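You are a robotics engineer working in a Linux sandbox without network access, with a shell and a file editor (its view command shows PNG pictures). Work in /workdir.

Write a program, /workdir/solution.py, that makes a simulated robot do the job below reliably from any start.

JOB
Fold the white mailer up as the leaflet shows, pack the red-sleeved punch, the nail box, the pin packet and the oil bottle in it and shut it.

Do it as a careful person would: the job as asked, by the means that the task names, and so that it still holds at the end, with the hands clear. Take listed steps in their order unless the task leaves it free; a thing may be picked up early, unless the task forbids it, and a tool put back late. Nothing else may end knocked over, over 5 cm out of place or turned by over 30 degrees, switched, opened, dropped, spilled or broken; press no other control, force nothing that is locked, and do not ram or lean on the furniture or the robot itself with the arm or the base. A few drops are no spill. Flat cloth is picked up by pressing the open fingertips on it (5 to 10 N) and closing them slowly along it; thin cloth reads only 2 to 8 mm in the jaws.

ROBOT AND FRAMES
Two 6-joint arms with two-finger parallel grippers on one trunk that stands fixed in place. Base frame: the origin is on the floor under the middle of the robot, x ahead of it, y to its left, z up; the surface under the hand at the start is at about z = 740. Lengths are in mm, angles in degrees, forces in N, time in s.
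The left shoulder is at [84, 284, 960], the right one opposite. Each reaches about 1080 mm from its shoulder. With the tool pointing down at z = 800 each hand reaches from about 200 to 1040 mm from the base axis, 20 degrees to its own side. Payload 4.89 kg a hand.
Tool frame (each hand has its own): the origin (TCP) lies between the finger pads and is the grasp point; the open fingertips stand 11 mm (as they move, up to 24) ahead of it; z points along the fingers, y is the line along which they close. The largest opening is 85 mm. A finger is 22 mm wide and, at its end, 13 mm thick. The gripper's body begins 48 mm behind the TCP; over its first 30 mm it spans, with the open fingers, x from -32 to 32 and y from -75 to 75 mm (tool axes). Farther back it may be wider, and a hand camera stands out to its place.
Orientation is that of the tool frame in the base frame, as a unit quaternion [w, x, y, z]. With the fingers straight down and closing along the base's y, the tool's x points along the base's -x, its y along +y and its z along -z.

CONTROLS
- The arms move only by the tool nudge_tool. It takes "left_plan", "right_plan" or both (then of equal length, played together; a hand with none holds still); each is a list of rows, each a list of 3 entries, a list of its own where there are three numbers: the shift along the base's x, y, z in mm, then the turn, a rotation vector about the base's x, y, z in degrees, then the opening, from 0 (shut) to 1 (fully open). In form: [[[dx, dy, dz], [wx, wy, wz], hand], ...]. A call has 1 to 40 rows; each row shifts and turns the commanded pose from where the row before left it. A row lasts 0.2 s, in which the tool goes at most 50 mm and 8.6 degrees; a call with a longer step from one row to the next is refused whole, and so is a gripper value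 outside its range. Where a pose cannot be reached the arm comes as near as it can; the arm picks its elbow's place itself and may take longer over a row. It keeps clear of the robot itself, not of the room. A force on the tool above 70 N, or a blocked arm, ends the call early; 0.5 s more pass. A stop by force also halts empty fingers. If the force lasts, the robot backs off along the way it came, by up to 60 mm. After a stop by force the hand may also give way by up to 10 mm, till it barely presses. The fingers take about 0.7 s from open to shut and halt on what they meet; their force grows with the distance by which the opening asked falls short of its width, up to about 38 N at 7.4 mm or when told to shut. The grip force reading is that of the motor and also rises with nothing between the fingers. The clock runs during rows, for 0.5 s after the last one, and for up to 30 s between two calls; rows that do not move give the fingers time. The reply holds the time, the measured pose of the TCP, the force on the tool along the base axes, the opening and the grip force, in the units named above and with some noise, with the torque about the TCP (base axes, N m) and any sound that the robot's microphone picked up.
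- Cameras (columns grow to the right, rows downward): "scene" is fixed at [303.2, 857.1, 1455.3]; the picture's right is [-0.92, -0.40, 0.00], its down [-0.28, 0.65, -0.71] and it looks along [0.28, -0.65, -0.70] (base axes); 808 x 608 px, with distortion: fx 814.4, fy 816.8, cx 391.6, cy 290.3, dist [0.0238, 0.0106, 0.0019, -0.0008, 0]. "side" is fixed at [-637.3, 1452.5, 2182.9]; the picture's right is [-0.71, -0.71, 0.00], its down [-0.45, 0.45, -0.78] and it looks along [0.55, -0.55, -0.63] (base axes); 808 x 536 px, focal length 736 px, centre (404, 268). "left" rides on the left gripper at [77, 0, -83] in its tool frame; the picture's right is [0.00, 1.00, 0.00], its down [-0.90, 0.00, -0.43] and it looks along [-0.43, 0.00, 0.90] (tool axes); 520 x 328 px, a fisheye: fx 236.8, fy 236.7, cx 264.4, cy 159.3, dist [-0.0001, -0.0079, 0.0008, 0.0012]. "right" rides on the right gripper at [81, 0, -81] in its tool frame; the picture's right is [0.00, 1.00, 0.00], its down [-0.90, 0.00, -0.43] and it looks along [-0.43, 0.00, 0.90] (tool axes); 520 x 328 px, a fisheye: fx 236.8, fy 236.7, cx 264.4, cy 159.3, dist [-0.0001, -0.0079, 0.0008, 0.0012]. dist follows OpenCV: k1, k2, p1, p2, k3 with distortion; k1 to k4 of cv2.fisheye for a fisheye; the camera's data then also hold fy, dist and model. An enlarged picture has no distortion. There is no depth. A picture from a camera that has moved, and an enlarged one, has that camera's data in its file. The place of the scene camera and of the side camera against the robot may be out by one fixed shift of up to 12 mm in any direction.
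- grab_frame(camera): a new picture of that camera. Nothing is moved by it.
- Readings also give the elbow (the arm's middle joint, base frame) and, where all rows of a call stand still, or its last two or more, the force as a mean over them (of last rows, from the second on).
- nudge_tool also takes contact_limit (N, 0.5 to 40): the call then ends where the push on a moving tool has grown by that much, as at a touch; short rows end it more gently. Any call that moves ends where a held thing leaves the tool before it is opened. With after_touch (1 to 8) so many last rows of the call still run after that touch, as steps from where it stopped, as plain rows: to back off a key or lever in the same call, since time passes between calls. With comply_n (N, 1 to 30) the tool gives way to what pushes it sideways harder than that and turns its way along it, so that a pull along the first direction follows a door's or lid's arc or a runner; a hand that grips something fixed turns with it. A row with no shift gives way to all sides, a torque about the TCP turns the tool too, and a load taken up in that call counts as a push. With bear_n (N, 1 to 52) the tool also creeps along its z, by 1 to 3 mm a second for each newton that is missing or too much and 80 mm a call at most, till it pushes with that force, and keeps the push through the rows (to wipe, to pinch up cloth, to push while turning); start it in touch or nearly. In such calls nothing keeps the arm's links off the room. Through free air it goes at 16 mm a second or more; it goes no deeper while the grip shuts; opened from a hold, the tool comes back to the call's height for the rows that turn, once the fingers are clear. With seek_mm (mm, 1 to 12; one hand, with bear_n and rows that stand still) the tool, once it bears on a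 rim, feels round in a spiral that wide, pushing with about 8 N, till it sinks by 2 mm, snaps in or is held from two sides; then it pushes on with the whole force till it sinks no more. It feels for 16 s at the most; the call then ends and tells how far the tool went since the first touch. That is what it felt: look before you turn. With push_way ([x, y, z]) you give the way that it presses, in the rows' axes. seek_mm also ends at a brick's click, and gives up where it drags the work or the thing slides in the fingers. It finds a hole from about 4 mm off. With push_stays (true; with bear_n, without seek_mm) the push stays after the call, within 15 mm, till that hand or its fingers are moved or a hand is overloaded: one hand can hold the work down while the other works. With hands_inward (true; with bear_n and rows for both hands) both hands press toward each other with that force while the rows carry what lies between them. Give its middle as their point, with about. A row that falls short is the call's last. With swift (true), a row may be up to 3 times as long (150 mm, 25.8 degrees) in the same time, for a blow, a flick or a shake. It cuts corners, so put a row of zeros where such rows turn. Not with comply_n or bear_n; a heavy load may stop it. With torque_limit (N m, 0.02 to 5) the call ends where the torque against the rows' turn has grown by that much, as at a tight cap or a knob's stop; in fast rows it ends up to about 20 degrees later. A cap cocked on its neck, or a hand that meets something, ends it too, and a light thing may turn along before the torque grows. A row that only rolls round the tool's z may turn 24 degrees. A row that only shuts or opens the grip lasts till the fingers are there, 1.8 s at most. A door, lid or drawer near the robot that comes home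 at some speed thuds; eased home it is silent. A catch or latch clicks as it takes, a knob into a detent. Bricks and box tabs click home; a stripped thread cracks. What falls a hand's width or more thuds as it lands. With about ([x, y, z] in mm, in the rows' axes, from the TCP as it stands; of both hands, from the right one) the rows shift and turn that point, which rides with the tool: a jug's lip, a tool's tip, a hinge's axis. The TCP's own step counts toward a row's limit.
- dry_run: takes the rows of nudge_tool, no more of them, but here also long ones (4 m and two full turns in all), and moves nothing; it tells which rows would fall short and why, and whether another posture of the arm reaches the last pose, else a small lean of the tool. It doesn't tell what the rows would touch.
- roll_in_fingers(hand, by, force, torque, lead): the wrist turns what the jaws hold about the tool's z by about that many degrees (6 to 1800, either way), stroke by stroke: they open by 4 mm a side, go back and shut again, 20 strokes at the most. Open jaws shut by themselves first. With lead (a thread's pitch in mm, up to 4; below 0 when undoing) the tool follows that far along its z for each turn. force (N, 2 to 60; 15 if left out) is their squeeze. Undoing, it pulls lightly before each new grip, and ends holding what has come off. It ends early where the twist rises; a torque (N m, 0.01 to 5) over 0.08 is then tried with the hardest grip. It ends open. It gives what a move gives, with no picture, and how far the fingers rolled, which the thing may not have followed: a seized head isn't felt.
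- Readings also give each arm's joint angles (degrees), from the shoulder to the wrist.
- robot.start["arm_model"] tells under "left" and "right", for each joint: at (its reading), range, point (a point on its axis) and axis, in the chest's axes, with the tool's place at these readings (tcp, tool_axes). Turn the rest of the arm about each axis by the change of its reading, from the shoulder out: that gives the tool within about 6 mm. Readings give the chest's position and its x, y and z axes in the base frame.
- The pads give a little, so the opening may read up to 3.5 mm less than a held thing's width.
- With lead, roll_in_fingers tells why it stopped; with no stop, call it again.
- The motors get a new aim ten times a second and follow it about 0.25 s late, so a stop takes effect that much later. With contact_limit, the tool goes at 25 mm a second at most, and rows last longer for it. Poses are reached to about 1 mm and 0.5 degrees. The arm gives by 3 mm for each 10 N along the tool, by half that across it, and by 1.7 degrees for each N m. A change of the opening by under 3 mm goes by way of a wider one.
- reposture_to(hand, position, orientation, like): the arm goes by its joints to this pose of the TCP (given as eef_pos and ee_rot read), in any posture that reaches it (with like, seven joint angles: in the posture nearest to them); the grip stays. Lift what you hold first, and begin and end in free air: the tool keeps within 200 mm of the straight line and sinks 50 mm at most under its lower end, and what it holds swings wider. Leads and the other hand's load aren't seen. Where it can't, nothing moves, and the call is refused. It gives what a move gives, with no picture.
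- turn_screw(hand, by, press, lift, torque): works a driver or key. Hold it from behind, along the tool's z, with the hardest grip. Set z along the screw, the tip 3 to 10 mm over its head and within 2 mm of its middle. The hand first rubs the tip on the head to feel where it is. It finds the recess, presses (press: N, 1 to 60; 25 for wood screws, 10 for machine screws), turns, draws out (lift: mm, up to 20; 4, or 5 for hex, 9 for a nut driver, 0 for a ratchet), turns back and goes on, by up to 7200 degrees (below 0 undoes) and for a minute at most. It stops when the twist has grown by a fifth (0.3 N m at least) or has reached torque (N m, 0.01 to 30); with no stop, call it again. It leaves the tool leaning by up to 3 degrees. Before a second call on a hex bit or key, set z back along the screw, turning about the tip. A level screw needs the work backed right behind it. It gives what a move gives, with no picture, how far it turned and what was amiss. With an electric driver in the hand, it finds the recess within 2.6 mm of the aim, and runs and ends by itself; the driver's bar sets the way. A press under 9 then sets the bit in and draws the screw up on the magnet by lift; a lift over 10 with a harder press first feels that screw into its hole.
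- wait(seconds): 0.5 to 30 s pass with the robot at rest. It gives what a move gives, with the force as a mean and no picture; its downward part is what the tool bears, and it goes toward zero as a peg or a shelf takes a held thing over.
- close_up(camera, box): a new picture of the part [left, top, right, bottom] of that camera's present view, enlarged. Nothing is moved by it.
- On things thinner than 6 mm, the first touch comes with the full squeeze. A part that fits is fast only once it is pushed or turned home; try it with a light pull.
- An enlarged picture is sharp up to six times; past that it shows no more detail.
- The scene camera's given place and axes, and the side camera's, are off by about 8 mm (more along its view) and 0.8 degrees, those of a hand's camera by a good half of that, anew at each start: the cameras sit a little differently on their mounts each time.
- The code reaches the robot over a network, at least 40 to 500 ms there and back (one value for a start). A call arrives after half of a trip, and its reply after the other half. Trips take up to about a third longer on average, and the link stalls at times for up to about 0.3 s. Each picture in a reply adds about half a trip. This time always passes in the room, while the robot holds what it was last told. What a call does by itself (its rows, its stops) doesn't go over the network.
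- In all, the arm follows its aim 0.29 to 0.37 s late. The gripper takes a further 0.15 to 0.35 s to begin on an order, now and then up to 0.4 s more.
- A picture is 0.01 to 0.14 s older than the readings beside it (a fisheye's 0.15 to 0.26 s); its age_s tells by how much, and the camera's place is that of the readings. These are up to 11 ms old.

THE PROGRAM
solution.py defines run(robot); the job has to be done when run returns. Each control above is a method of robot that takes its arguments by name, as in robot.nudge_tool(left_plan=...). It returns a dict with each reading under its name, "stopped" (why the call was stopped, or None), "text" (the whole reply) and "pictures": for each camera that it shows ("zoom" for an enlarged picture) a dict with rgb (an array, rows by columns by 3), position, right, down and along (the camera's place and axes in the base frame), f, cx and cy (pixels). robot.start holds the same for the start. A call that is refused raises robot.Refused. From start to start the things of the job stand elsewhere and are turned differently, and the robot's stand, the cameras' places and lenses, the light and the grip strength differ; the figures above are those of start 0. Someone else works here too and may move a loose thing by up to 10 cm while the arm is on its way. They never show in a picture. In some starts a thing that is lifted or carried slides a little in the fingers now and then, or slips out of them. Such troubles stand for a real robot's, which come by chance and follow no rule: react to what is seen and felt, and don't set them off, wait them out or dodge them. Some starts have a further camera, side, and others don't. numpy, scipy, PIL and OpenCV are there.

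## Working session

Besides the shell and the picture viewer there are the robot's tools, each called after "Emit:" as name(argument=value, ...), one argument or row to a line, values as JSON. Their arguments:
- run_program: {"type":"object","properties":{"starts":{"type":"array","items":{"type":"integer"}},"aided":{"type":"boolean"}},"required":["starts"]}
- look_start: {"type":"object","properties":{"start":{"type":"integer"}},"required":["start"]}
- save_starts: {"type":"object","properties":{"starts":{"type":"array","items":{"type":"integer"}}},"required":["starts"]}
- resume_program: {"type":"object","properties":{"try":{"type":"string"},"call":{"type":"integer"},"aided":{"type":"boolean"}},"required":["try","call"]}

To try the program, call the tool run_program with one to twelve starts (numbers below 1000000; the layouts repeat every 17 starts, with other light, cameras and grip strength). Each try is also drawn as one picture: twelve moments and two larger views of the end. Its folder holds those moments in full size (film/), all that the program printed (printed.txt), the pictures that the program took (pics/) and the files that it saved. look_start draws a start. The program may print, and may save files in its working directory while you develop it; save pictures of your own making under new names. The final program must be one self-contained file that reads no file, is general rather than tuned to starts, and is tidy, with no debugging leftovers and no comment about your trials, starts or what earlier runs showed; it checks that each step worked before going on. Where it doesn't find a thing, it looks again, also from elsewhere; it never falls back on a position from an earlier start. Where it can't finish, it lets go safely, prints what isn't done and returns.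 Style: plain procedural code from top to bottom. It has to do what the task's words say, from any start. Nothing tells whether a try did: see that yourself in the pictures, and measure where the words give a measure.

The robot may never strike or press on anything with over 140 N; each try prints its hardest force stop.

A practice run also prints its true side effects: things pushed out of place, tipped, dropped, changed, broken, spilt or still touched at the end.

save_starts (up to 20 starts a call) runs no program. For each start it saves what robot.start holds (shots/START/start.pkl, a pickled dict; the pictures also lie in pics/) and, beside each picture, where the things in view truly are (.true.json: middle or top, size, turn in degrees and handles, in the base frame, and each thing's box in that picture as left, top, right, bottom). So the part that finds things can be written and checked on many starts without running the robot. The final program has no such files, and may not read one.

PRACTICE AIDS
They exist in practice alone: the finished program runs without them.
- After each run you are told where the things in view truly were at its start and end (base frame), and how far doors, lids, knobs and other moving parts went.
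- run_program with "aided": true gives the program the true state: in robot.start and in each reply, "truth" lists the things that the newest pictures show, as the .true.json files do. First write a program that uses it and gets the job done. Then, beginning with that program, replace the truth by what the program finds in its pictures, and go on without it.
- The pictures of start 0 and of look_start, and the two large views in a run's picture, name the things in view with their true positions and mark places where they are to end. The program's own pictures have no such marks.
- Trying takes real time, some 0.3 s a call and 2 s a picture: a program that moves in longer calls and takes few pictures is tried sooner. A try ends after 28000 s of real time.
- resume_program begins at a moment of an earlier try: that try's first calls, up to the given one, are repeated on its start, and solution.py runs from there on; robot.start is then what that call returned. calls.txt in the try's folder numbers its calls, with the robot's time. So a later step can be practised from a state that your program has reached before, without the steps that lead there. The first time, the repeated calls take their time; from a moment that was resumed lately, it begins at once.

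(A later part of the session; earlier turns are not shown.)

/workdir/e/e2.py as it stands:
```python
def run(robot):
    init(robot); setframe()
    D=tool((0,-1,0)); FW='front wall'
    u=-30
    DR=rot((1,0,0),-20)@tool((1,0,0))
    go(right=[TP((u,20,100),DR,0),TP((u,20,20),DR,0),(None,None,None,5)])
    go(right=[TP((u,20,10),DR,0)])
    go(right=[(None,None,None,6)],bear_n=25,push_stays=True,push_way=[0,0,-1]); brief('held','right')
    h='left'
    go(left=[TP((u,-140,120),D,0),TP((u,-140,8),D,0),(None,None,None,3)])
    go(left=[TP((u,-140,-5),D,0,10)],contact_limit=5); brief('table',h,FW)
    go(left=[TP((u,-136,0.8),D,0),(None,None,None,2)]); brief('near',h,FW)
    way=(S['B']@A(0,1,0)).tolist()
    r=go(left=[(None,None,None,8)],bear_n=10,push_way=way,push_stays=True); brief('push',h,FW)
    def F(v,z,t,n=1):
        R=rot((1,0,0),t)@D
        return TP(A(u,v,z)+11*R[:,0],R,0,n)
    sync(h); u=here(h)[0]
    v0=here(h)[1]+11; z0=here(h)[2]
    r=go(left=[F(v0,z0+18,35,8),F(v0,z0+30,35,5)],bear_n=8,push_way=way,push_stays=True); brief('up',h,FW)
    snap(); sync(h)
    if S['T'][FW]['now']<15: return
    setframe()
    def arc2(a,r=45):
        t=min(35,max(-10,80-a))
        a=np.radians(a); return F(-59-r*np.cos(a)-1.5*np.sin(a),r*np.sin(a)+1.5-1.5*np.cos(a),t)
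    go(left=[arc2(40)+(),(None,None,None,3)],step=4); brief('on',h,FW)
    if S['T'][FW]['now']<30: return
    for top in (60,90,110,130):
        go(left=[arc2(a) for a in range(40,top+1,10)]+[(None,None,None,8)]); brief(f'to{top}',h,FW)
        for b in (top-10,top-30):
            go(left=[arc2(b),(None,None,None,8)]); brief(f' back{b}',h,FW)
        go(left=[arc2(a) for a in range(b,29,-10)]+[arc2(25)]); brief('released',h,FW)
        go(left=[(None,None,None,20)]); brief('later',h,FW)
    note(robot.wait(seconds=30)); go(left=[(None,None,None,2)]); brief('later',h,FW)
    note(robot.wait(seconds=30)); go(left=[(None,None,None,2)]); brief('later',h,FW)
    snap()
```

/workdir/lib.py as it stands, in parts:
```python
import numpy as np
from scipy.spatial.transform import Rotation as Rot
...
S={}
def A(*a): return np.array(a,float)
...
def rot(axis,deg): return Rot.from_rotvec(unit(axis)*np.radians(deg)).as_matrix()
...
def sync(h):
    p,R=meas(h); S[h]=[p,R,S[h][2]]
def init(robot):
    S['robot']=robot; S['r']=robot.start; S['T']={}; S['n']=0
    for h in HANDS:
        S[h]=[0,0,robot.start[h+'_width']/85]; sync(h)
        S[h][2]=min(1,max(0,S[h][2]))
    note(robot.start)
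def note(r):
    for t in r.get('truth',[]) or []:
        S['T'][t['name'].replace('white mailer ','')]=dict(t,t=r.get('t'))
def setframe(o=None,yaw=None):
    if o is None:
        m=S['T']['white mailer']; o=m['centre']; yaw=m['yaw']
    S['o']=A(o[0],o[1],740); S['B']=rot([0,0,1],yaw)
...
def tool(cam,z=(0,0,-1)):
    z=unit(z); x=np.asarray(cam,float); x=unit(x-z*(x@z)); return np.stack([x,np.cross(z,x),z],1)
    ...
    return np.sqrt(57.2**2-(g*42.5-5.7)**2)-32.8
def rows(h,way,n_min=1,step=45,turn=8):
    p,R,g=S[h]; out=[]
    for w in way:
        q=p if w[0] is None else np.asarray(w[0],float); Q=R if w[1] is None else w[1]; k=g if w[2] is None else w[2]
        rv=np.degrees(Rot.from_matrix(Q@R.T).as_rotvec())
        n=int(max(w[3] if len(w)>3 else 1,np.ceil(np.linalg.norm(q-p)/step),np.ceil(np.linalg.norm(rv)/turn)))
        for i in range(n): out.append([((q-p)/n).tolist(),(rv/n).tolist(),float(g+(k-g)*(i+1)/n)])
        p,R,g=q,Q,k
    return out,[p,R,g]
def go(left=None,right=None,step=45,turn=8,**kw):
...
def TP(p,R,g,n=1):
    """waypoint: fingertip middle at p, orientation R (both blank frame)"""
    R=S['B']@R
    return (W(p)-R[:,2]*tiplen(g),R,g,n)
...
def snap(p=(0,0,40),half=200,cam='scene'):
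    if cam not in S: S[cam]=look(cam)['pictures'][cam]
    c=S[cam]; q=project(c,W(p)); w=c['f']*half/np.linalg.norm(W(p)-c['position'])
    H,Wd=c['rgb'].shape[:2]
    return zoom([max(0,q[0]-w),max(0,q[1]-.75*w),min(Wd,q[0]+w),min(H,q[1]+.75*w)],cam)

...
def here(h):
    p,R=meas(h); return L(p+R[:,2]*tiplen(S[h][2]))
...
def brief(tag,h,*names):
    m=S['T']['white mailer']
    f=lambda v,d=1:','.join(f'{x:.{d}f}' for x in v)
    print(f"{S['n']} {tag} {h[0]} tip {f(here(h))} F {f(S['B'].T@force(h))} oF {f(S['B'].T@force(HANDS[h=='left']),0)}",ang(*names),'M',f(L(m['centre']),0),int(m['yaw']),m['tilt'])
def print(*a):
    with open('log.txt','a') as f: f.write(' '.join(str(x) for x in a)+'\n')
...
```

View /workdir/v/s.png

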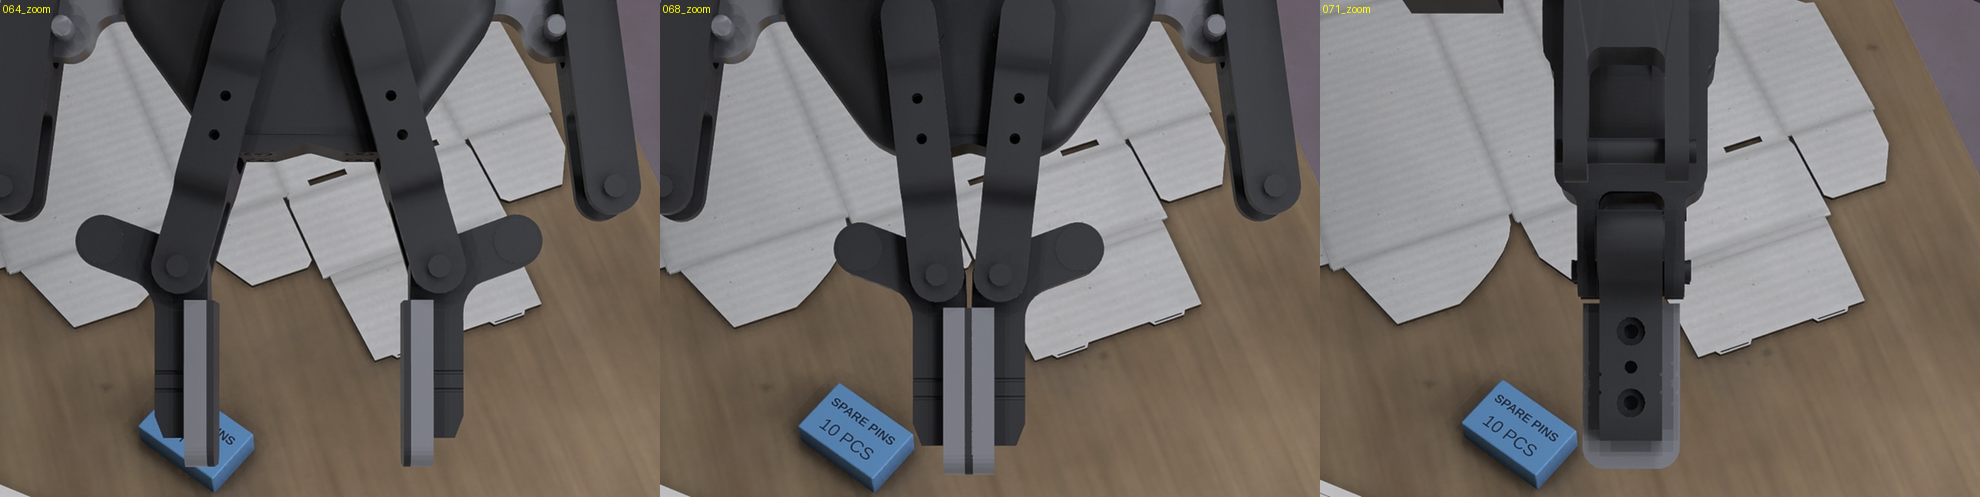

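```bash
cd /workdir
python3 - <<'EOF'
s=open('e/e2.py').read()
a=s.index("    r=go(left=[F(v0,z0+18"); b=s.index("    setframe()\n    def arc2")
s=s[:a]+'''    for k in range(1,6):
        r=go(left=[F(v0,z0+4*k,0,2)],bear_n=10,push_way=way,push_stays=True); brief('up',h,FW)
    sync(h)
    if S['T'][FW]['now']<12: return
    go(left=[F(v0-10,22,0),F(v0-10,14,35),F(v0-10,13.5,35),(None,None,None,3)]); brief('off',h,FW)
    go(left=[F(v0-10,2,0),F(v0+2,2,0,4),(None,None,None,2)]); brief('low',h,FW)
    go(left=[(None,None,None,8)],bear_n=8,push_way=way,push_stays=True); brief('push',h,FW); sync(h)
    v0=here(h)[1]+11
    go(left=[F(v0,20,0,8)],bear_n=8,push_way=way,push_stays=True); brief('up',h,FW); sync(h)
'''+s[b:]
s=s.replace("arc2(40)+(),","arc2(50),").replace("range(40,top+1,10)","range(50,top+1,10)")
open('e/e2.py','w').write(s)
EOF
./mk e/e2.py
```

```text
(no output)
```

Emit:
run_program(
  starts=[4],
  aided=true,
)

```text
start 4: the program ran to its end; ended at 23 s after 12 calls; force stops 0; side effects: set box is still touched; picture: runs/010_start4/film.png
truly, at the start (base frame, mm): white mailer middle [575.0, -139.0, 741.0], turned -86.0 degrees; red-sleeved punch middle [576.0, -459.0, 762.0], turned -48.0 degrees; white mailer inside top [579.0, -139.0, 743.0], turned -86.0 degrees; nail box middle [560.0, 330.0, 751.0], turned -100.0 degrees; pin packet middle [723.0, 122.0, 749.0], turned 125.0 degrees; oil bottle middle [718.0, 273.0, 749.0], turned 101.0 degrees; white mailer right front ear middle [497.0, -277.0, 741.0], turned to -0.0 degrees (shut 90.0, open 0.0); white mailer front wall middle [486.0, -146.0, 741.0], turned to 0.0 degrees (shut 90.0, open 0.0); white mailer right outer wall middle [586.0, -278.0,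 741.0], turned to -0.0 degrees (shut 90.0, open 0.0); white mailer right wall top middle [589.0, -312.0, 741.0], turned to 0.0 degrees (shut 90.0, open 0.0); white mailer right inner wall middle [591.0, -345.0, 741.0], turned to 0.0 degrees (shut 90.0, open 0.0); white mailer right back ear middle [673.0, -263.0, 741.0], turned to 0.0 degrees (shut 90.0, open 0.0); white mailer left inner wall middle [559.0, 66.0, 741.0], turned to 0.0 degrees (shut 90.0, open 0.0); white mailer back wall middle [665.0, -132.0, 741.0], turned to -0.0 degrees (shut 90.0, open 0.0); white mailer left front ear middle [477.0, -16.0, 741.0], turned to -0.0 degrees (shut 90.0, open 0.0); white mailer left wall top middle [562.0, 33.0, 741.0], turned to 0.0 degrees (shut 90.0, open 0.0)
truly, at the end (base frame, mm): white mailer middle [578.0, -139.0, 741.0], turned -86.0 degrees; red-sleeved punch middle [576.0, -459.0, 762.0], turned -48.0 degrees; white mailer inside top [582.0, -139.0, 743.0], turned -86.0 degrees; nail box middle [560.0, 330.0, 751.0], turned -100.0 degrees; pin packet middle [723.0, 122.0, 749.0], turned 125.0 degrees; oil bottle middle [718.0, 273.0, 749.0], turned 101.0 degrees; white mailer front wall middle [489.0, -146.0, 742.0], turned to 0.0 degrees (shut 90.0, open 0.0); white mailer back wall middle [667.0, -132.0, 741.0], turned to 0.0 degrees (shut 90.0, open 0.0); white mailer left front ear middle [480.0, -15.0, 742.0], turned to 0.0 degrees (shut 90.0, open 0.0); white mailer left outer wall middle [567.0, 0.0, 742.0], turned to 0.1 degrees (shut 90.0, open 0.0); white mailer left back ear middle [656.0, -1.0, 742.0], turned to 0.0 degrees (shut 90.0, open 0.0); white mailer left wall top middle [564.0, 33.0, 742.0], turned to -0.0 degrees (shut 90.0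, open 0.0); white mailer lid middle [755.0, -125.0, 742.0], turned to -0.0 degrees (shut 90.0, open 0.0); white mailer right outer wall middle [589.0, -278.0, 742.0], turned to 0.1 degrees (shut 90.0, open 0.0); white mailer right front ear middle [500.0, -277.0, 742.0], turned to 0.0 degrees (shut 90.0, open 0.0); white mailer right back ear middle [676.0, -263.0, 742.0], turned to 0.0 degrees (shut 90.0, open 0.0)
truly, parts that move: white mailer right front ear turns from 90 (shut) to 0 (open) degrees: -0 at the start, -0 to -0 on the way, -0 at the end; white mailer front wall turns from 90 (shut) to 0 (open) degrees: 0 at the start, 0 to 0 on the way, 0 at the end; white mailer right outer wall turns from 90 (shut) to 0 (open) degrees: -0 at the start, -0 to -0 on the way, 0 at the end; white mailer right wall top turns from 90 (shut) to 0 (open) degrees: 0 at the start, 0 to 0 on the way, 0 at the end; white mailer right inner wall turns from 90 (shut) to 0 (open) degrees: 0 at the start, 0 to 0 on the way, 0 at the end; white mailer right back ear turns from 90 (shut) to 0 (open) degrees: 0 at the start, 0 to 0 on the way, 0 at the end; white mailer left inner wall turns from 90 (shut) to 0 (open) degrees: 0 at the start, 0 to 0 on the way, 0 at the end; white mailer back wall turns from 90 (shut) to 0 (open) degrees: -0 at the start, -0 to -0 on the way, 0 at the end
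```

```bash
cd /workdir; ./lg
```

```text
/workdir/runs/010_start4 06:57
3 held r tip -28.4,16.8,2.9 F 2.4,-6.3,25.0 oF 0,-0,-0  M 0,0,1 -86 0
   STOP 5 row 9 (left hand): the force on the tool changed 
5 table l tip -29.7,-139.9,-0.6 F 0.6,-0.0,0.8 oF 2,-6,26 fw=0.0 M 0,0,1 -86 0
6 near l tip -30.5,-135.9,0.4 F -0.8,0.1,-0.2 oF 3,-6,26 fw=0.0 M 0,0,1 -86 0
7 push l tip -31.0,-129.1,0.2 F -1.8,-9.4,3.5 oF 0,-1,24 fw=-0.0 M 0,2,1 -86 0
8 up l tip -31.2,-128.5,2.4 F 0.6,-8.5,-1.0 oF 2,-0,25 fw=1.8 M 0,3,1 -86 0
9 up l tip -30.6,-127.6,6.4 F -0.4,-8.7,-1.2 oF 0,-0,23 fw=6.1 M 0,3,1 -86 0
10 up l tip -29.5,-127.8,10.8 F -0.3,-7.9,-1.8 oF 1,-1,24 fw=9.3 M 0,3,1 -86 0
11 up l tip -29.9,-125.9,14.3 F 0.9,-8.1,-2.7 oF 1,0,23 fw=12.6 M 0,3,1 -86 0
12 up l tip -30.5,-122.1,21.7 F 0.6,-0.6,0.2 oF 2,-1,23 fw=0.0 M 0,3,1 -86 0
```

```bash
cd /workdir; python3 - <<'EOF'
s=open('e/e2.py').read()
s=s.replace("bear_n=25","bear_n=42").replace("bear_n=10","bear_n=18").replace("range(1,6)","range(1,5)").replace("F(v0,z0+4*k,0,2)","F(v0,z0+6*k,0,3)")
s=s.replace("F(v0-10,22,0),F(v0-10,14,35),F(v0-10,13.5,35),","F(v0-14,26,0,2),").replace("F(v0-10,2,0),F(v0+2,2,0,4)","F(v0-14,2,0),F(v0-3,2,0,4)")
open('e/e2.py','w').write(s)
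EOF
./mk e/e2.py
```

```text
(no output)
```

Emit:
run_program(
  starts=[4],
  aided=true,
)

```text
start 4: the program ran to its end; ended at 22 s after 11 calls; force stops 1, the hardest at 70 N; side effects: set box is still touched; picture: runs/011_start4/film.png
truly, at the start (base frame, mm): white mailer middle [575.0, -139.0, 741.0], turned -86.0 degrees; red-sleeved punch middle [576.0, -459.0, 762.0], turned -48.0 degrees; white mailer inside top [579.0, -139.0, 743.0], turned -86.0 degrees; nail box middle [560.0, 330.0, 751.0], turned -100.0 degrees; pin packet middle [723.0, 122.0, 749.0], turned 125.0 degrees; oil bottle middle [718.0, 273.0, 749.0], turned 101.0 degrees; white mailer right front ear middle [497.0, -277.0, 741.0], turned to -0.0 degrees (shut 90.0, open 0.0); white mailer front wall middle [486.0, -146.0, 741.0], turned to 0.0 degrees (shut 90.0, open 0.0); white mailer right outer wall middle [586.0, -278.0, 741.0], turned to -0.0 degrees (shut 90.0, open 0.0); white mailer right wall top middle [589.0, -312.0, 741.0], turned to 0.0 degrees (shut 90.0, open 0.0); white mailer right inner wall middle [591.0, -345.0, 741.0], turned to 0.0 degrees (shut 90.0, open 0.0); white mailer right back ear middle [673.0, -263.0, 741.0], turned to 0.0 degrees (shut 90.0, open 0.0); white mailer left inner wall middle [559.0, 66.0, 741.0], turned to 0.0 degrees (shut 90.0, open 0.0); white mailer back wall middle [665.0, -132.0, 741.0], turned to -0.0 degrees (shut 90.0, open 0.0); white mailer left front ear middle [477.0, -16.0, 741.0], turned to -0.0 degrees (shut 90.0, open 0.0); white mailer left wall top middle [562.0, 33.0, 741.0], turned to 0.0 degrees (shut 90.0, open 0.0)
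truly, at the end (base frame, mm): white mailer middle [588.0, -138.0, 741.0], turned -86.0 degrees; red-sleeved punch middle [576.0, -459.0, 762.0], turned -48.0 degrees; white mailer inside top [592.0, -138.0, 743.0], turned -86.0 degrees; nail box middle [560.0, 330.0, 751.0], turned -100.0 degrees; pin packet middle [723.0, 122.0, 749.0], turned 125.0 degrees; oil bottle middle [718.0, 273.0, 749.0], turned 101.0 degrees; white mailer front wall middle [499.0, -144.0, 742.0], turned to 0.9 degrees (shut 90.0, open 0.0); white mailer back wall middle [677.0, -132.0, 741.0], turned to 0.0 degrees (shut 90.0, open 0.0); white mailer left front ear middle [491.0, -13.0, 742.0], turned to 0.0 degrees (shut 90.0, open 0.0); white mailer left outer wall middle [579.0, 1.0, 742.0], turned to 0.1 degrees (shut 90.0, open 0.0); white mailer left back ear middle [667.0, -1.0, 742.0], turned to 0.0 degrees (shut 90.0, open 0.0); white mailer left wall top middle [576.0, 34.0, 742.0], turned to -0.0 degrees (shut 90.0, open 0.0); white mailer lid middle [765.0, -126.0, 742.0], turned to 0.0 degrees (shut 90.0, open 0.0); white mailer right front ear middle [509.0, -275.0, 742.0], turned to 0.0 degrees (shut 90.0, open 0.0); white mailer right outer wall middle [598.0, -277.0, 742.0], turned to 0.0 degrees (shut 90.0, open 0.0); white mailer right back ear middle [685.0, -263.0, 742.0], turned to 0.0 degrees (shut 90.0, open 0.0)
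truly, parts that move: white mailer right front ear turns from 90 (shut) to 0 (open) degrees: -0 at the start, -0 to -0 on the way, -0 at the end; white mailer front wall turns from 90 (shut) to 0 (open) degrees: 0 at the start, 0 to 0 on the way, 0 at the end; white mailer right outer wall turns from 90 (shut) to 0 (open) degrees: -0 at the start, -0 to -0 on the way, 0 at the end; white mailer right wall top turns from 90 (shut) to 0 (open) degrees: 0 at the start, 0 to 0 on the way, 0 at the end; white mailer right inner wall turns from 90 (shut) to 0 (open) degrees: 0 at the start, 0 to 0 on the way, 0 at the end; white mailer right back ear turns from 90 (shut) to 0 (open) degrees: 0 at the start, 0 to 0 on the way, 0 at the end; white mailer left inner wall turns from 90 (shut) to 0 (open) degrees: 0 at the start, 0 to 0 on the way, 0 at the end; white mailer back wall turns from 90 (shut) to 0 (open) degrees: -0 at the start, -0 to -0 on the way, 0 at the end
```

```bash
cd /workdir; ./lg
```

```text
/workdir/runs/011_start4 06:59
3 held r tip -28.2,17.4,2.6 F 3.7,-10.3,41.1 oF 0,-0,-0  M 0,0,1 -86 0
   STOP 5 row 9 (left hand): the force on the tool changed 
5 table l tip -29.5,-138.5,-0.6 F 0.6,0.7,2.1 oF 3,-10,42 fw=0.0 M 0,0,1 -86 0
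6 near l tip -30.9,-136.5,0.2 F -0.9,1.1,0.2 oF 4,-10,42 fw=0.0 M 0,0,1 -86 0
   STOP 7 row 4 (right hand): the force on the tool passed 
7 push l tip -30.8,-129.0,-0.2 F 0.2,-0.1,0.7 oF -1,-4,3 fw=-0.0 M 0,4,1 -86 0
8 up l tip -29.6,-119.5,5.9 F 0.7,-5.3,0.7 oF -1,4,6 fw=2.4 M -0,11,1 -86 0
9 up l tip -29.1,-109.9,12.4 F 0.2,-0.0,0.3 oF -0,2,7 fw=0.9 M -0,13,1 -86 0
10 up l tip -28.8,-92.9,17.9 F 0.2,0.4,-0.2 oF 0,2,7 fw=0.9 M -0,13,1 -86 0
11 up l tip -29.3,-91.6,18.9 F 0.6,-0.6,0.2 oF 1,2,6 fw=0.9 M -0,13,1 -86 0
```

```bash
cd /workdir
cat > e/e2.py <<'EOF'
def run(robot):
    init(robot); setframe()
    D=tool((0,-1,0)); FW='front wall'
    go(right=[TP((0,40,100),D,1),TP((0,40,12),D,1,3),(None,None,None,2)])
    go(right=[(None,None,None,6)],bear_n=6,push_stays=True); brief('held','right'); sync('right')
    p,R,g=S['right']
    go(right=[(p+A(-75,0,0),rot((0,0,1),-4)@R,g,10),(None,None,None,2)],bear_n=6,push_stays=True); brief('slid','right'); sync('right')
    go(right=[(S['right'][0]+A(0,0,40),None,None,2)]); setframe()
    u=-50; h='left'
    go(right=[TP((75,0,40),D,0,3),TP((75,0,8),D,0,2),(None,None,None,2)])
    go(right=[(None,None,None,6)],bear_n=25,push_stays=True); brief('held','right')
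    def F(v,z,t,n=1):
        R=rot((1,0,0),t)@D
        return TP(A(u,v,z)+11*R[:,0],R,0,n)
    go(left=[F(-140,100,35),F(-140,-5,35),F(-107,-5,35,3)]); brief('under',h,FW)
    def arc2(a,r=48):
        t=min(35,max(0,80-a))
        a=np.radians(a); return F(-59-r*np.cos(a)-1.5*np.sin(a),r*np.sin(a)+1.5-1.5*np.cos(a),t)
    for a in (10,20,30):
        go(left=[arc2(a),(None,None,None,8)]); brief(f'to{a}',h,FW)
    if S['T'][FW]['now']<20: return
    for top in (60,90,110,130):
        go(left=[arc2(a) for a in range(30,top+1,10)]+[(None,None,None,8)]); brief(f'to{top}',h,FW)
        for b in (top-10,top-20):
            go(left=[arc2(b),(None,None,None,8)]); brief(f' back{b}',h,FW)
        go(left=[arc2(a) for a in range(b,19,-10)]); brief('released',h,FW)
        go(left=[(None,None,None,20)]); brief('later',h,FW)
    for i in range(3):
        note(robot.wait(seconds=30)); go(left=[(None,None,None,2)]); brief('later',h,FW)
    snap()
EOF
./mk e/e2.py
```

```text
(no output)
```

Emit:
run_program(
  starts=[4],
  aided=true,
)

```text
start 4: the program ran to its end; ended at 24 s after 10 calls; force stops 0; side effects: set box is still touched; picture: runs/012_start4/film.png
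truly, at the start (base frame, mm): white mailer middle [575.0, -139.0, 741.0], turned -86.0 degrees; red-sleeved punch middle [576.0, -459.0, 762.0], turned -48.0 degrees; white mailer inside top [579.0, -139.0, 743.0], turned -86.0 degrees; nail box middle [560.0, 330.0, 751.0], turned -100.0 degrees; pin packet middle [723.0, 122.0, 749.0], turned 125.0 degrees; oil bottle middle [718.0, 273.0, 749.0], turned 101.0 degrees; white mailer right front ear middle [497.0, -277.0, 741.0], turned to -0.0 degrees (shut 90.0, open 0.0); white mailer front wall middle [486.0, -146.0, 741.0], turned to 0.0 degrees (shut 90.0, open 0.0); white mailer right outer wall middle [586.0, -278.0, 741.0], turned to -0.0 degrees (shut 90.0, open 0.0); white mailer right wall top middle [589.0, -312.0, 741.0], turned to 0.0 degrees (shut 90.0, open 0.0); white mailer right inner wall middle [591.0, -345.0, 741.0], turned to 0.0 degrees (shut 90.0, open 0.0); white mailer right back ear middle [673.0, -263.0, 741.0], turned to 0.0 degrees (shut 90.0, open 0.0); white mailer left inner wall middle [559.0, 66.0, 741.0], turned to 0.0 degrees (shut 90.0, open 0.0); white mailer back wall middle [665.0, -132.0, 741.0], turned to -0.0 degrees (shut 90.0, open 0.0); white mailer left front ear middle [477.0, -16.0, 741.0], turned to -0.0 degrees (shut 90.0, open 0.0); white mailer left wall top middle [562.0, 33.0, 741.0], turned to 0.0 degrees (shut 90.0, open 0.0)
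truly, at the end (base frame, mm): white mailer middle [532.0, -139.0, 741.0], turned -86.0 degrees; red-sleeved punch middle [575.0, -459.0, 762.0], turned -47.0 degrees; white mailer inside top [536.0, -139.0, 743.0], turned -86.0 degrees; nail box middle [560.0, 330.0, 751.0], turned -100.0 degrees; pin packet middle [723.0, 122.0, 749.0], turned 125.0 degrees; oil bottle middle [718.0, 273.0, 749.0], turned 101.0 degrees; white mailer right outer wall middle [543.0, -277.0, 741.0], turned to 0.0 degrees (shut 90.0, open 0.0); white mailer front wall middle [443.0, -146.0, 742.0], turned to 0.1 degrees (shut 90.0, open 0.0); white mailer left front ear middle [434.0, -15.0, 742.0], turned to 0.0 degrees (shut 90.0, open 0.0); white mailer right wall top middle [546.0, -311.0, 742.0], turned to 0.2 degrees (shut 90.0, open 0.0); white mailer right front ear middle [455.0, -277.0, 742.0], turned to 0.0 degrees (shut 90.0, open 0.0); white mailer right back ear middle [630.0, -263.0, 742.0], turned to 0.0 degrees (shut 90.0, open 0.0); white mailer back wall middle [622.0, -132.0, 741.0], turned to 0.0 degrees (shut 90.0, open 0.0); white mailer right inner wall middle [548.0, -344.0, 742.0], turned to 0.1 degrees (shut 90.0, open 0.0); white mailer left outer wall middle [521.0, 0.0, 742.0], turned to 0.1 degrees (shut 90.0, open 0.0); white mailer left wall top middle [519.0, 33.0, 742.0], turned to 0.0 degrees (shut 90.0, open 0.0)
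truly, parts that move: white mailer right front ear turns from 90 (shut) to 0 (open) degrees: -0 at the start, -0 to -0 on the way, -0 at the end; white mailer front wall turns from 90 (shut) to 0 (open) degrees: 0 at the start, 0 to 0 on the way, -0 at the end; white mailer right outer wall turns from 90 (shut) to 0 (open) degrees: -0 at the start, -0 to -0 on the way, 0 at the end; white mailer right wall top turns from 90 (shut) to 0 (open) degrees: 0 at the start, 0 to 0 on the way, 0 at the end; white mailer right inner wall turns from 90 (shut) to 0 (open) degrees: 0 at the start, 0 to 0 on the way, 0 at the end; white mailer right back ear turns from 90 (shut) to 0 (open) degrees: 0 at the start, 0 to 0 on the way, 0 at the end; white mailer left inner wall turns from 90 (shut) to 0 (open) degrees: 0 at the start, 0 to 0 on the way, 0 at the end; white mailer back wall turns from 90 (shut) to 0 (open) degrees: -0 at the start, -0 to -0 on the way, 0 at the end
```

```bash
cd /workdir; ./lg
```

```text
/workdir/runs/012_start4 07:01
2 held r tip 0.4,39.3,3.5 F 1.3,-1.5,3.9 oF 0,0,0  M 0,0,1 -86 0
3 slid r tip -6.0,-35.6,2.0 F 0.6,-0.1,5.4 oF -1,-0,-0  M -3,-43,1 -86 0
6 held r tip 75.8,-0.3,2.1 F 0.7,-5.4,23.9 oF -1,1,0  M 0,0,1 -86 0
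7 under l tip -49.7,-136.4,-13.0 F -3.4,-50.4,6.2 oF -1,-3,25 fw=0.1 M 0,0,1 -86 0
8 to10 l tip -50.5,-136.1,-12.5 F 4.2,-49.3,-22.4 oF -2,-3,25 fw=0.1 M 0,0,1 -86 0
9 to20 l tip -51.2,-137.0,-6.8 F 3.1,-54.6,-24.2 oF -2,-4,26 fw=0.1 M 0,0,1 -86 0
10 to30 l tip -49.9,-111.1,15.3 F -0.1,0.6,0.6 oF 1,-5,24 fw=0.1 M 0,0,1 -86 0
```

```bash
cd /workdir; python3 - <<'EOF'
s=open('e/e2.py').read()
s=s.replace("[(p+A(-75,0,0),rot((0,0,1),-4)@R,g,10),","[(p+A(0,60,0),rot((0,0,1),-4)@R,g,6),(p+A(-85,60,0),None,g,8),")
s=s.replace("    u=-50; h='left'\n","    u=-50; h='left'\n    if S['o'][0]>500: return\n")
open('e/e2.py','w').write(s)
EOF
./mk e/e2.py
```

```text
(no output)
```

Emit:
run_program(
  starts=[4],
  aided=true,
)

```text
start 4: the program ran to its end; ended at 10 s after 4 calls; force stops 0; side effects: none; picture: runs/013_start4/film.png
truly, at the start (base frame, mm): white mailer middle [575.0, -139.0, 741.0], turned -86.0 degrees; red-sleeved punch middle [576.0, -459.0, 762.0], turned -48.0 degrees; white mailer inside top [579.0, -139.0, 743.0], turned -86.0 degrees; nail box middle [560.0, 330.0, 751.0], turned -100.0 degrees; pin packet middle [723.0, 122.0, 749.0], turned 125.0 degrees; oil bottle middle [718.0, 273.0, 749.0], turned 101.0 degrees; white mailer right front ear middle [497.0, -277.0, 741.0], turned to -0.0 degrees (shut 90.0, open 0.0); white mailer front wall middle [486.0, -146.0, 741.0], turned to 0.0 degrees (shut 90.0, open 0.0); white mailer right outer wall middle [586.0, -278.0, 741.0], turned to -0.0 degrees (shut 90.0, open 0.0); white mailer right wall top middle [589.0, -312.0, 741.0], turned to 0.0 degrees (shut 90.0, open 0.0); white mailer right inner wall middle [591.0, -345.0, 741.0], turned to 0.0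 degrees (shut 90.0, open 0.0); white mailer right back ear middle [673.0, -263.0, 741.0], turned to 0.0 degrees (shut 90.0, open 0.0); white mailer left inner wall middle [559.0, 66.0, 741.0], turned to 0.0 degrees (shut 90.0, open 0.0); white mailer back wall middle [665.0, -132.0, 741.0], turned to -0.0 degrees (shut 90.0, open 0.0); white mailer left front ear middle [477.0, -16.0, 741.0], turned to -0.0 degrees (shut 90.0, open 0.0); white mailer left wall top middle [562.0, 33.0, 741.0], turned to 0.0 degrees (shut 90.0, open 0.0)
truly, at the end (base frame, mm): white mailer middle [529.0, -112.0, 741.0], turned -85.0 degrees; red-sleeved punch middle [576.0, -459.0, 762.0], turned -48.0 degrees; white mailer inside top [533.0, -112.0, 743.0], turned -85.0 degrees; nail box middle [560.0, 330.0, 751.0], turned -100.0 degrees; pin packet middle [723.0, 122.0, 749.0], turned 125.0 degrees; oil bottle middle [718.0, 273.0, 749.0], turned 101.0 degrees; white mailer back wall middle [618.0, -104.0, 741.0], turned to 0.0 degrees (shut 90.0, open 0.0); white mailer front wall middle [440.0, -120.0, 742.0], turned to 0.1 degrees (shut 90.0, open 0.0); white mailer left outer wall middle [517.0, 26.0, 742.0], turned to 0.0 degrees (shut 90.0, open 0.0); white mailer left back ear middle [606.0, 26.0, 742.0], turned to 0.0 degrees (shut 90.0, open 0.0); white mailer left front ear middle [430.0, 11.0, 742.0], turned to 0.0 degrees (shut 90.0, open 0.0); white mailer left wall top middle [514.0, 60.0, 742.0], turned to -0.0 degrees (shut 90.0, open 0.0); white mailer left inner wall middle [511.0, 93.0, 742.0], turned to -0.0 degrees (shut 90.0, open 0.0); white mailer right outer wall middle [541.0, -251.0, 742.0], turned to 0.0 degrees (shut 90.0, open 0.0); white mailer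 lid middle [706.0, -97.0, 742.0], turned to 0.0 degrees (shut 90.0, open 0.0); white mailer right back ear middle [628.0, -235.0, 742.0], turned to 0.0 degrees (shut 90.0, open 0.0)
truly, parts that move: white mailer right front ear turns from 90 (shut) to 0 (open) degrees: -0 at the start, -0 to -0 on the way, -0 at the end; white mailer front wall turns from 90 (shut) to 0 (open) degrees: 0 at the start, 0 to 0 on the way, -0 at the end; white mailer right outer wall turns from 90 (shut) to 0 (open) degrees: -0 at the start, -0 to -0 on the way, 0 at the end; white mailer right wall top turns from 90 (shut) to 0 (open) degrees: 0 at the start, 0 to 0 on the way, 0 at the end; white mailer right inner wall turns from 90 (shut) to 0 (open) degrees: 0 at the start, 0 to 0 on the way, 0 at the end; white mailer right back ear turns from 90 (shut) to 0 (open) degrees: 0 at the start, 0 to 0 on the way, 0 at the end; white mailer left inner wall turns from 90 (shut) to 0 (open) degrees: 0 at the start, 0 to 0 on the way, 0 at the end; white mailer back wall turns from 90 (shut) to 0 (open) degrees: -0 at the start, -0 to -0 on the way, 0 at the end
```

```bash
cd /workdir; ./lg
```

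```text
/workdir/runs/013_start4 07:02
2 held r tip 0.3,39.4,3.5 F 0.7,-1.3,3.3 oF 0,0,0  M 0,0,1 -86 0
3 slid r tip -66.8,-40.5,2.1 F 0.1,2.5,6.0 oF -1,-0,-0  M -30,-44,1 -85 0
```

```bash
cd /workdir; cat > e/e4.py <<'EOF'
def run(robot):
    init(robot); setframe()
    D=tool((0,-1,0)); s=1
    for R,g,n,tag in ((D,1,2,'open'),(D,1,12,'open'),(D,1,25,'open'),(D,0,12,'shut'),(rot((1,0,0),25)@D,1,12,'open tilt'),(rot((0,1,0),25)@D,0,12,'shut tilt'),(D,.6,6,'open slow')):
        setframe()
        go(right=[TP((0,20,40),R,g,4),TP((0,20,12),R,g,3),(None,None,None,2)])
        go(right=[(None,None,None,10)],bear_n=n,push_stays=True,push_way=[0,0,-1]); sync('right')
        p,Q,g=S['right']
        go(right=[(p+S['B']@A(-40*s,0,0),Q,g,30 if 'slow' in tag else 5)],bear_n=n,push_stays=True,push_way=[0,0,-1]); brief(f'{tag} {n}','right'); sync('right')
        go(right=[(S['right'][0]+A(0,0,40),None,None,2)]); s=-s
    setframe((560,200,740),-90)
    go(left=[TP((0,0,40),D,0,4),TP((0,0,6),D,0,3)])
    go(left=[(None,None,None,10)],bear_n=12,push_stays=True); sync('left')
    go(left=[(S['left'][0]+A(0,40,0),None,None,5)],bear_n=12,push_stays=True); brief('table','left')
EOF
./mk e/e4.py
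```

```text
(no output)
```

Emit:
run_program(
  starts=[4],
  aided=true,
)

```text
start 4: the program ran to its end; ended at 68 s after 31 calls; force stops 0; side effects: none; picture: runs/014_start4/film.png
truly, at the start (base frame, mm): white mailer middle [575.0, -139.0, 741.0], turned -86.0 degrees; red-sleeved punch middle [576.0, -459.0, 762.0], turned -48.0 degrees; white mailer inside top [579.0, -139.0, 743.0], turned -86.0 degrees; nail box middle [560.0, 330.0, 751.0], turned -100.0 degrees; pin packet middle [723.0, 122.0, 749.0], turned 125.0 degrees; oil bottle middle [718.0, 273.0, 749.0], turned 101.0 degrees; white mailer right front ear middle [497.0, -277.0, 741.0], turned to -0.0 degrees (shut 90.0, open 0.0); white mailer front wall middle [486.0, -146.0, 741.0], turned to 0.0 degrees (shut 90.0, open 0.0); white mailer right outer wall middle [586.0, -278.0, 741.0], turned to -0.0 degrees (shut 90.0, open 0.0); white mailer right wall top middle [589.0, -312.0, 741.0], turned to 0.0 degrees (shut 90.0, open 0.0); white mailer right inner wall middle [591.0, -345.0, 741.0], turned to 0.0 degrees (shut 90.0, open 0.0); white mailer right back ear middle [673.0, -263.0, 741.0], turned to 0.0 degrees (shut 90.0, open 0.0); white mailer left inner wall middle [559.0, 66.0, 741.0], turned to 0.0 degrees (shut 90.0, open 0.0); white mailer back wall middle [665.0, -132.0, 741.0], turned to -0.0 degrees (shut 90.0, open 0.0); white mailer left front ear middle [477.0, -16.0, 741.0], turned to -0.0 degrees (shut 90.0, open 0.0); white mailer left wall top middle [562.0, 33.0, 741.0], turned to 0.0 degrees (shut 90.0, open 0.0)
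truly, at the end (base frame, mm): white mailer middle [583.0, -141.0, 741.0], turned -85.0 degrees; red-sleeved punch middle [575.0, -460.0, 762.0], turned -47.0 degrees; white mailer inside top [587.0, -141.0, 743.0], turned -85.0 degrees; nail box middle [560.0, 330.0, 751.0], turned -100.0 degrees; pin packet middle [723.0, 122.0, 749.0], turned 125.0 degrees; oil bottle middle [718.0, 273.0, 749.0], turned 101.0 degrees; white mailer back wall middle [673.0, -134.0, 741.0], turned to 0.0 degrees (shut 90.0, open 0.0); white mailer front wall middle [494.0, -148.0, 742.0], turned to 0.2 degrees (shut 90.0, open 0.0); white mailer left outer wall middle [572.0, -3.0, 742.0], turned to 0.0 degrees (shut 90.0, open 0.0); white mailer left back ear middle [661.0, -3.0, 742.0], turned to 0.3 degrees (shut 90.0, open 0.0); white mailer left wall top middle [570.0, 31.0, 742.0], turned to -0.0 degrees (shut 90.0, open 0.0); white mailer left front ear middle [485.0, -17.0, 742.0], turned to 0.2 degrees (shut 90.0, open 0.0); white mailer lid middle [760.0, -127.0, 742.0], turned to 0.0 degrees (shut 90.0, open 0.0); white mailer left inner wall middle [567.0, 64.0, 742.0], turned to 0.0 degrees (shut 90.0, open 0.0); white mailer right outer wall middle [594.0, -280.0, 742.0], turned to 0.0 degrees (shut 90.0, open 0.0); white mailer right back ear middle [682.0, -265.0, 742.0], turned to 0.1 degrees (shut 90.0, open 0.0)
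truly, parts that move: white mailer right front ear turns from 90 (shut) to 0 (open) degrees: -0 at the start, -0 to -0 on the way, -0 at the end; white mailer front wall turns from 90 (shut) to 0 (open) degrees: 0 at the start, 0 to 0 on the way, 0 at the end; white mailer right outer wall turns from 90 (shut) to 0 (open) degrees: -0 at the start, -0 to -0 on the way, -0 at the end; white mailer right wall top turns from 90 (shut) to 0 (open) degrees: 0 at the start, 0 to 0 on the way, 0 at the end; white mailer right inner wall turns from 90 (shut) to 0 (open) degrees: 0 at the start, 0 to 0 on the way, 0 at the end; white mailer right back ear turns from 90 (shut) to 0 (open) degrees: 0 at the start, 0 to 0 on the way, 0 at the end; white mailer left inner wall turns from 90 (shut) to 0 (open) degrees: 0 at the start, 0 to 0 on the way, 0 at the end; white mailer back wall turns from 90 (shut) to 0 (open) degrees: -0 at the start, -0 to -0 on the way, -0 at the end
```

```bash
cd /workdir; ./lg
```

```text
/workdir/runs/014_start4 07:05
3 open 2 r tip -40.3,20.3,2.7 F 0.8,-1.5,5.4 oF -1,-0,-0  M -2,0,1 -86 0
7 open 12 r tip 39.1,18.7,2.3 F -4.2,-1.3,11.3 oF -0,-0,0  M 19,2,1 -84 0
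   STOP 8 row 2 (right hand): the held thing left the tool;
11 open 25 r tip -36.2,23.9,0.9 F 9.5,-3.6,29.4 oF 0,-1,0  M -22,3,1 -85 0
   STOP 12 row 2 (right hand): the held thing left the tool;
15 shut 12 r tip 39.0,21.7,3.4 F -4.3,-2.0,10.4 oF -1,0,0  M 20,2,1 -84 0
19 open tilt 12 r tip -38.4,19.9,7.0 F 4.7,-0.2,11.4 oF -0,0,-0  M -22,0,1 -85 0
   STOP 20 row 2 (right hand): the held thing left the tool;
23 shut tilt 12 r tip 37.8,19.1,5.4 F -5.1,0.0,10.8 oF 1,-1,-1  M 21,1,1 -85 0
27 open slow 6 r tip -37.3,19.2,2.8 F 2.8,-3.2,8.7 oF 0,0,-0  M -10,1,1 -85 0
31 table l tip -35.2,1.2,-0.3 F 7.4,-0.1,11.9 oF 1,-0,-1  M 341,23,1 -85 0
```

```bash
cd /workdir
python3 - <<'EOF'
s=open('lib.py').read()
a=s.index("def rows("); b=s.index("def TP(")
s=s[:a]+'''def poses(h,way,step,turn):
    p,R,g=S[h]; out=[]
    for w in way:
        q=p if w[0] is None else np.asarray(w[0],float); Q=R if w[1] is None else w[1]; k=g if w[2] is None else w[2]
        rv=Rot.from_matrix(Q@R.T).as_rotvec()
        n=int(max(w[3] if len(w)>3 else 1,np.ceil(np.linalg.norm(q-p)/step),np.ceil(np.degrees(np.linalg.norm(rv))/turn)))
        for i in range(1,n+1): out.append([p+(q-p)*i/n,Rot.from_rotvec(rv*i/n).as_matrix()@R,g+(k-g)*i/n])
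        p,R,g=q,Q,k
    return out
def torows(h,ps):
    p,R,g=S[h]; out=[]
    for q,Q,k in ps:
        out.append([(q-p).tolist(),np.degrees(Rot.from_matrix(Q@R.T).as_rotvec()).tolist(),float(min(1,max(0,k)))]); p,R=q,Q
    return out
def go(left=None,right=None,step=45,turn=8,**kw):
    P={h:poses(h,w,step,turn) for h,w in (('left',left),('right',right)) if w}
    n=max(len(p) for p in P.values())
    for h in P: P[h]+=[P[h][-1]]*(n-len(P[h]))
    while n:
        k=min(n,40)
        r=S['robot'].nudge_tool(**{h+'_plan':torows(h,p[:k]) for h,p in P.items()},**kw)
        S['r']=r; note(r); S['n']+=1
        if r['stopped']:
            k=min(k,int(re.search(r'row (\\d+)',r['stopped']).group(1)))
            for h in P: S[h][2]=P[h][k-1][2]; sync(h)
            if 'held thing' not in r['stopped']:
                print('   STOP',S['n'],str(r['stopped'])[11:70]); return r
            P={h:poses(h,[p[k-1]],step,turn)+p[k:] for h,p in P.items()}
            n=max(len(p) for p in P.values())
            for h in P: P[h]=[P[h][0]]*(n-len(P[h]))+P[h]
            continue
        for h in P: S[h]=list(P[h][k-1]); P[h]=P[h][k:]
        n-=k
    return r
'''+s[b:]
s=s.replace("import numpy as np","import re\nimport numpy as np")
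s+='''
def drag_to(h,xy):
    D=tool((0,-1,0))
    for i in range(6):
        setframe(); d=A(xy[0],xy[1],740)-S['o']
        if np.linalg.norm(d)<5: break
        d=S['B'].T@d*2; d*=min(1,110/np.linalg.norm(d))
        a=A(0,30,0)-d/2
        go(**{h:[TP(a+A(0,0,40),D,0,2),TP(a+A(0,0,9),D,0,2),(None,None,None,2)]})
        go(**{h:[(None,None,None,6)]},bear_n=14,push_stays=True); sync(h)
        go(**{h:[(S[h][0]+S['B']@d,None,None,8)]},bear_n=14,push_stays=True); sync(h)
        go(**{h:[(S[h][0]+A(0,0,40),None,None,2)]})
    setframe()
'''
open('lib.py','w').write(s)
s=open('e/e2.py').read()
a=s.index("    go(right=[TP((0,40,100)"); b=s.index("    u=-50")
s=s[:a]+"    drag_to('right',(575,-80)); drag_to('right',(488,-80))\n"+s[b:]
open('e/e2.py','w').write(s)
EOF
./mk e/e2.py
```

```text
(no output)
```

Emit:
run_program(
  starts=[4],
  aided=true,
)

```text
start 4: the program ran to its end; ended at 212 s after 54 calls; force stops 1, the hardest at 70 N; side effects: set box is still touched; picture: runs/015_start4/film.png
truly, at the start (base frame, mm): white mailer middle [575.0, -139.0, 741.0], turned -86.0 degrees; red-sleeved punch middle [576.0, -459.0, 762.0], turned -48.0 degrees; white mailer inside top [579.0, -139.0, 743.0], turned -86.0 degrees; nail box middle [560.0, 330.0, 751.0], turned -100.0 degrees; pin packet middle [723.0, 122.0, 749.0], turned 125.0 degrees; oil bottle middle [718.0, 273.0, 749.0], turned 101.0 degrees; white mailer right front ear middle [497.0, -277.0, 741.0], turned to -0.0 degrees (shut 90.0, open 0.0); white mailer front wall middle [486.0, -146.0, 741.0], turned to 0.0 degrees (shut 90.0, open 0.0); white mailer right outer wall middle [586.0, -278.0, 741.0], turned to -0.0 degrees (shut 90.0, open 0.0);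 white mailer right wall top middle [589.0, -312.0, 741.0], turned to 0.0 degrees (shut 90.0, open 0.0); white mailer right inner wall middle [591.0, -345.0, 741.0], turned to 0.0 degrees (shut 90.0, open 0.0); white mailer right back ear middle [673.0, -263.0, 741.0], turned to 0.0 degrees (shut 90.0, open 0.0); white mailer left inner wall middle [559.0, 66.0, 741.0], turned to 0.0 degrees (shut 90.0, open 0.0); white mailer back wall middle [665.0, -132.0, 741.0], turned to -0.0 degrees (shut 90.0, open 0.0); white mailer left front ear middle [477.0, -16.0, 741.0], turned to -0.0 degrees (shut 90.0, open 0.0); white mailer left wall top middle [562.0, 33.0, 741.0], turned to 0.0 degrees (shut 90.0, open 0.0)
truly, at the end (base frame, mm): white mailer middle [492.0, -78.0, 741.0], turned -89.0 degrees; red-sleeved punch middle [576.0, -459.0, 762.0], turned -48.0 degrees; white mailer inside top [496.0, -78.0, 743.0], turned -89.0 degrees; nail box middle [560.0, 330.0, 751.0], turned -100.0 degrees; pin packet middle [723.0, 122.0, 749.0], turned 125.0 degrees; oil bottle middle [718.0, 273.0, 749.0], turned 101.0 degrees; white mailer right outer wall middle [495.0, -217.0, 742.0], turned to 0.1 degrees (shut 90.0, open 0.0); white mailer front wall middle [420.0, -80.0, 769.0], turned to 63.8 degrees (shut 90.0, open 0.0); white mailer right front ear middle [423.0, -211.0, 768.0], turned to 0.0 degrees (shut 90.0, open 0.0); white mailer right wall top middle [496.0, -251.0, 742.0], turned to -0.0 degrees (shut 90.0, open 0.0); white mailer left front ear middle [418.0, 51.0, 768.0], turned to -0.0 degrees (shut 90.0, open 0.0); white mailer right back ear middle [583.0, -207.0, 742.0], turned to 0.2 degrees (shut 90.0, open 0.0); white mailer back wall middle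 [582.0, -76.0, 741.0], turned to 0.0 degrees (shut 90.0, open 0.0); white mailer right inner wall middle [497.0, -284.0, 742.0], turned to -0.0 degrees (shut 90.0, open 0.0); white mailer left outer wall middle [489.0, 61.0, 742.0], turned to 0.0 degrees (shut 90.0, open 0.0); white mailer left wall top middle [488.0, 95.0, 742.0], turned to -0.0 degrees (shut 90.0, open 0.0)
truly, parts that move: white mailer right front ear turns from 90 (shut) to 0 (open) degrees: -0 at the start, -0 to -0 on the way, 0 at the end; white mailer front wall turns from 90 (shut) to 0 (open) degrees: 0 at the start, 0 to 0 on the way, 0 at the end; white mailer right outer wall turns from 90 (shut) to 0 (open) degrees: -0 at the start, -0 to -0 on the way, 0 at the end; white mailer right wall top turns from 90 (shut) to 0 (open) degrees: 0 at the start, 0 to 0 on the way, 0 at the end; white mailer right inner wall turns from 90 (shut) to 0 (open) degrees: 0 at the start, 0 to 0 on the way, 0 at the end; white mailer right back ear turns from 90 (shut) to 0 (open) degrees: 0 at the start, 0 to 0 on the way, 0 at the end; white mailer left inner wall turns from 90 (shut) to 0 (open) degrees: 0 at the start, 0 to 0 on the way, 0 at the end; white mailer back wall turns from 90 (shut) to 0 (open) degrees: -0 at the start, -0 to -0 on the way, 0 at the end
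```

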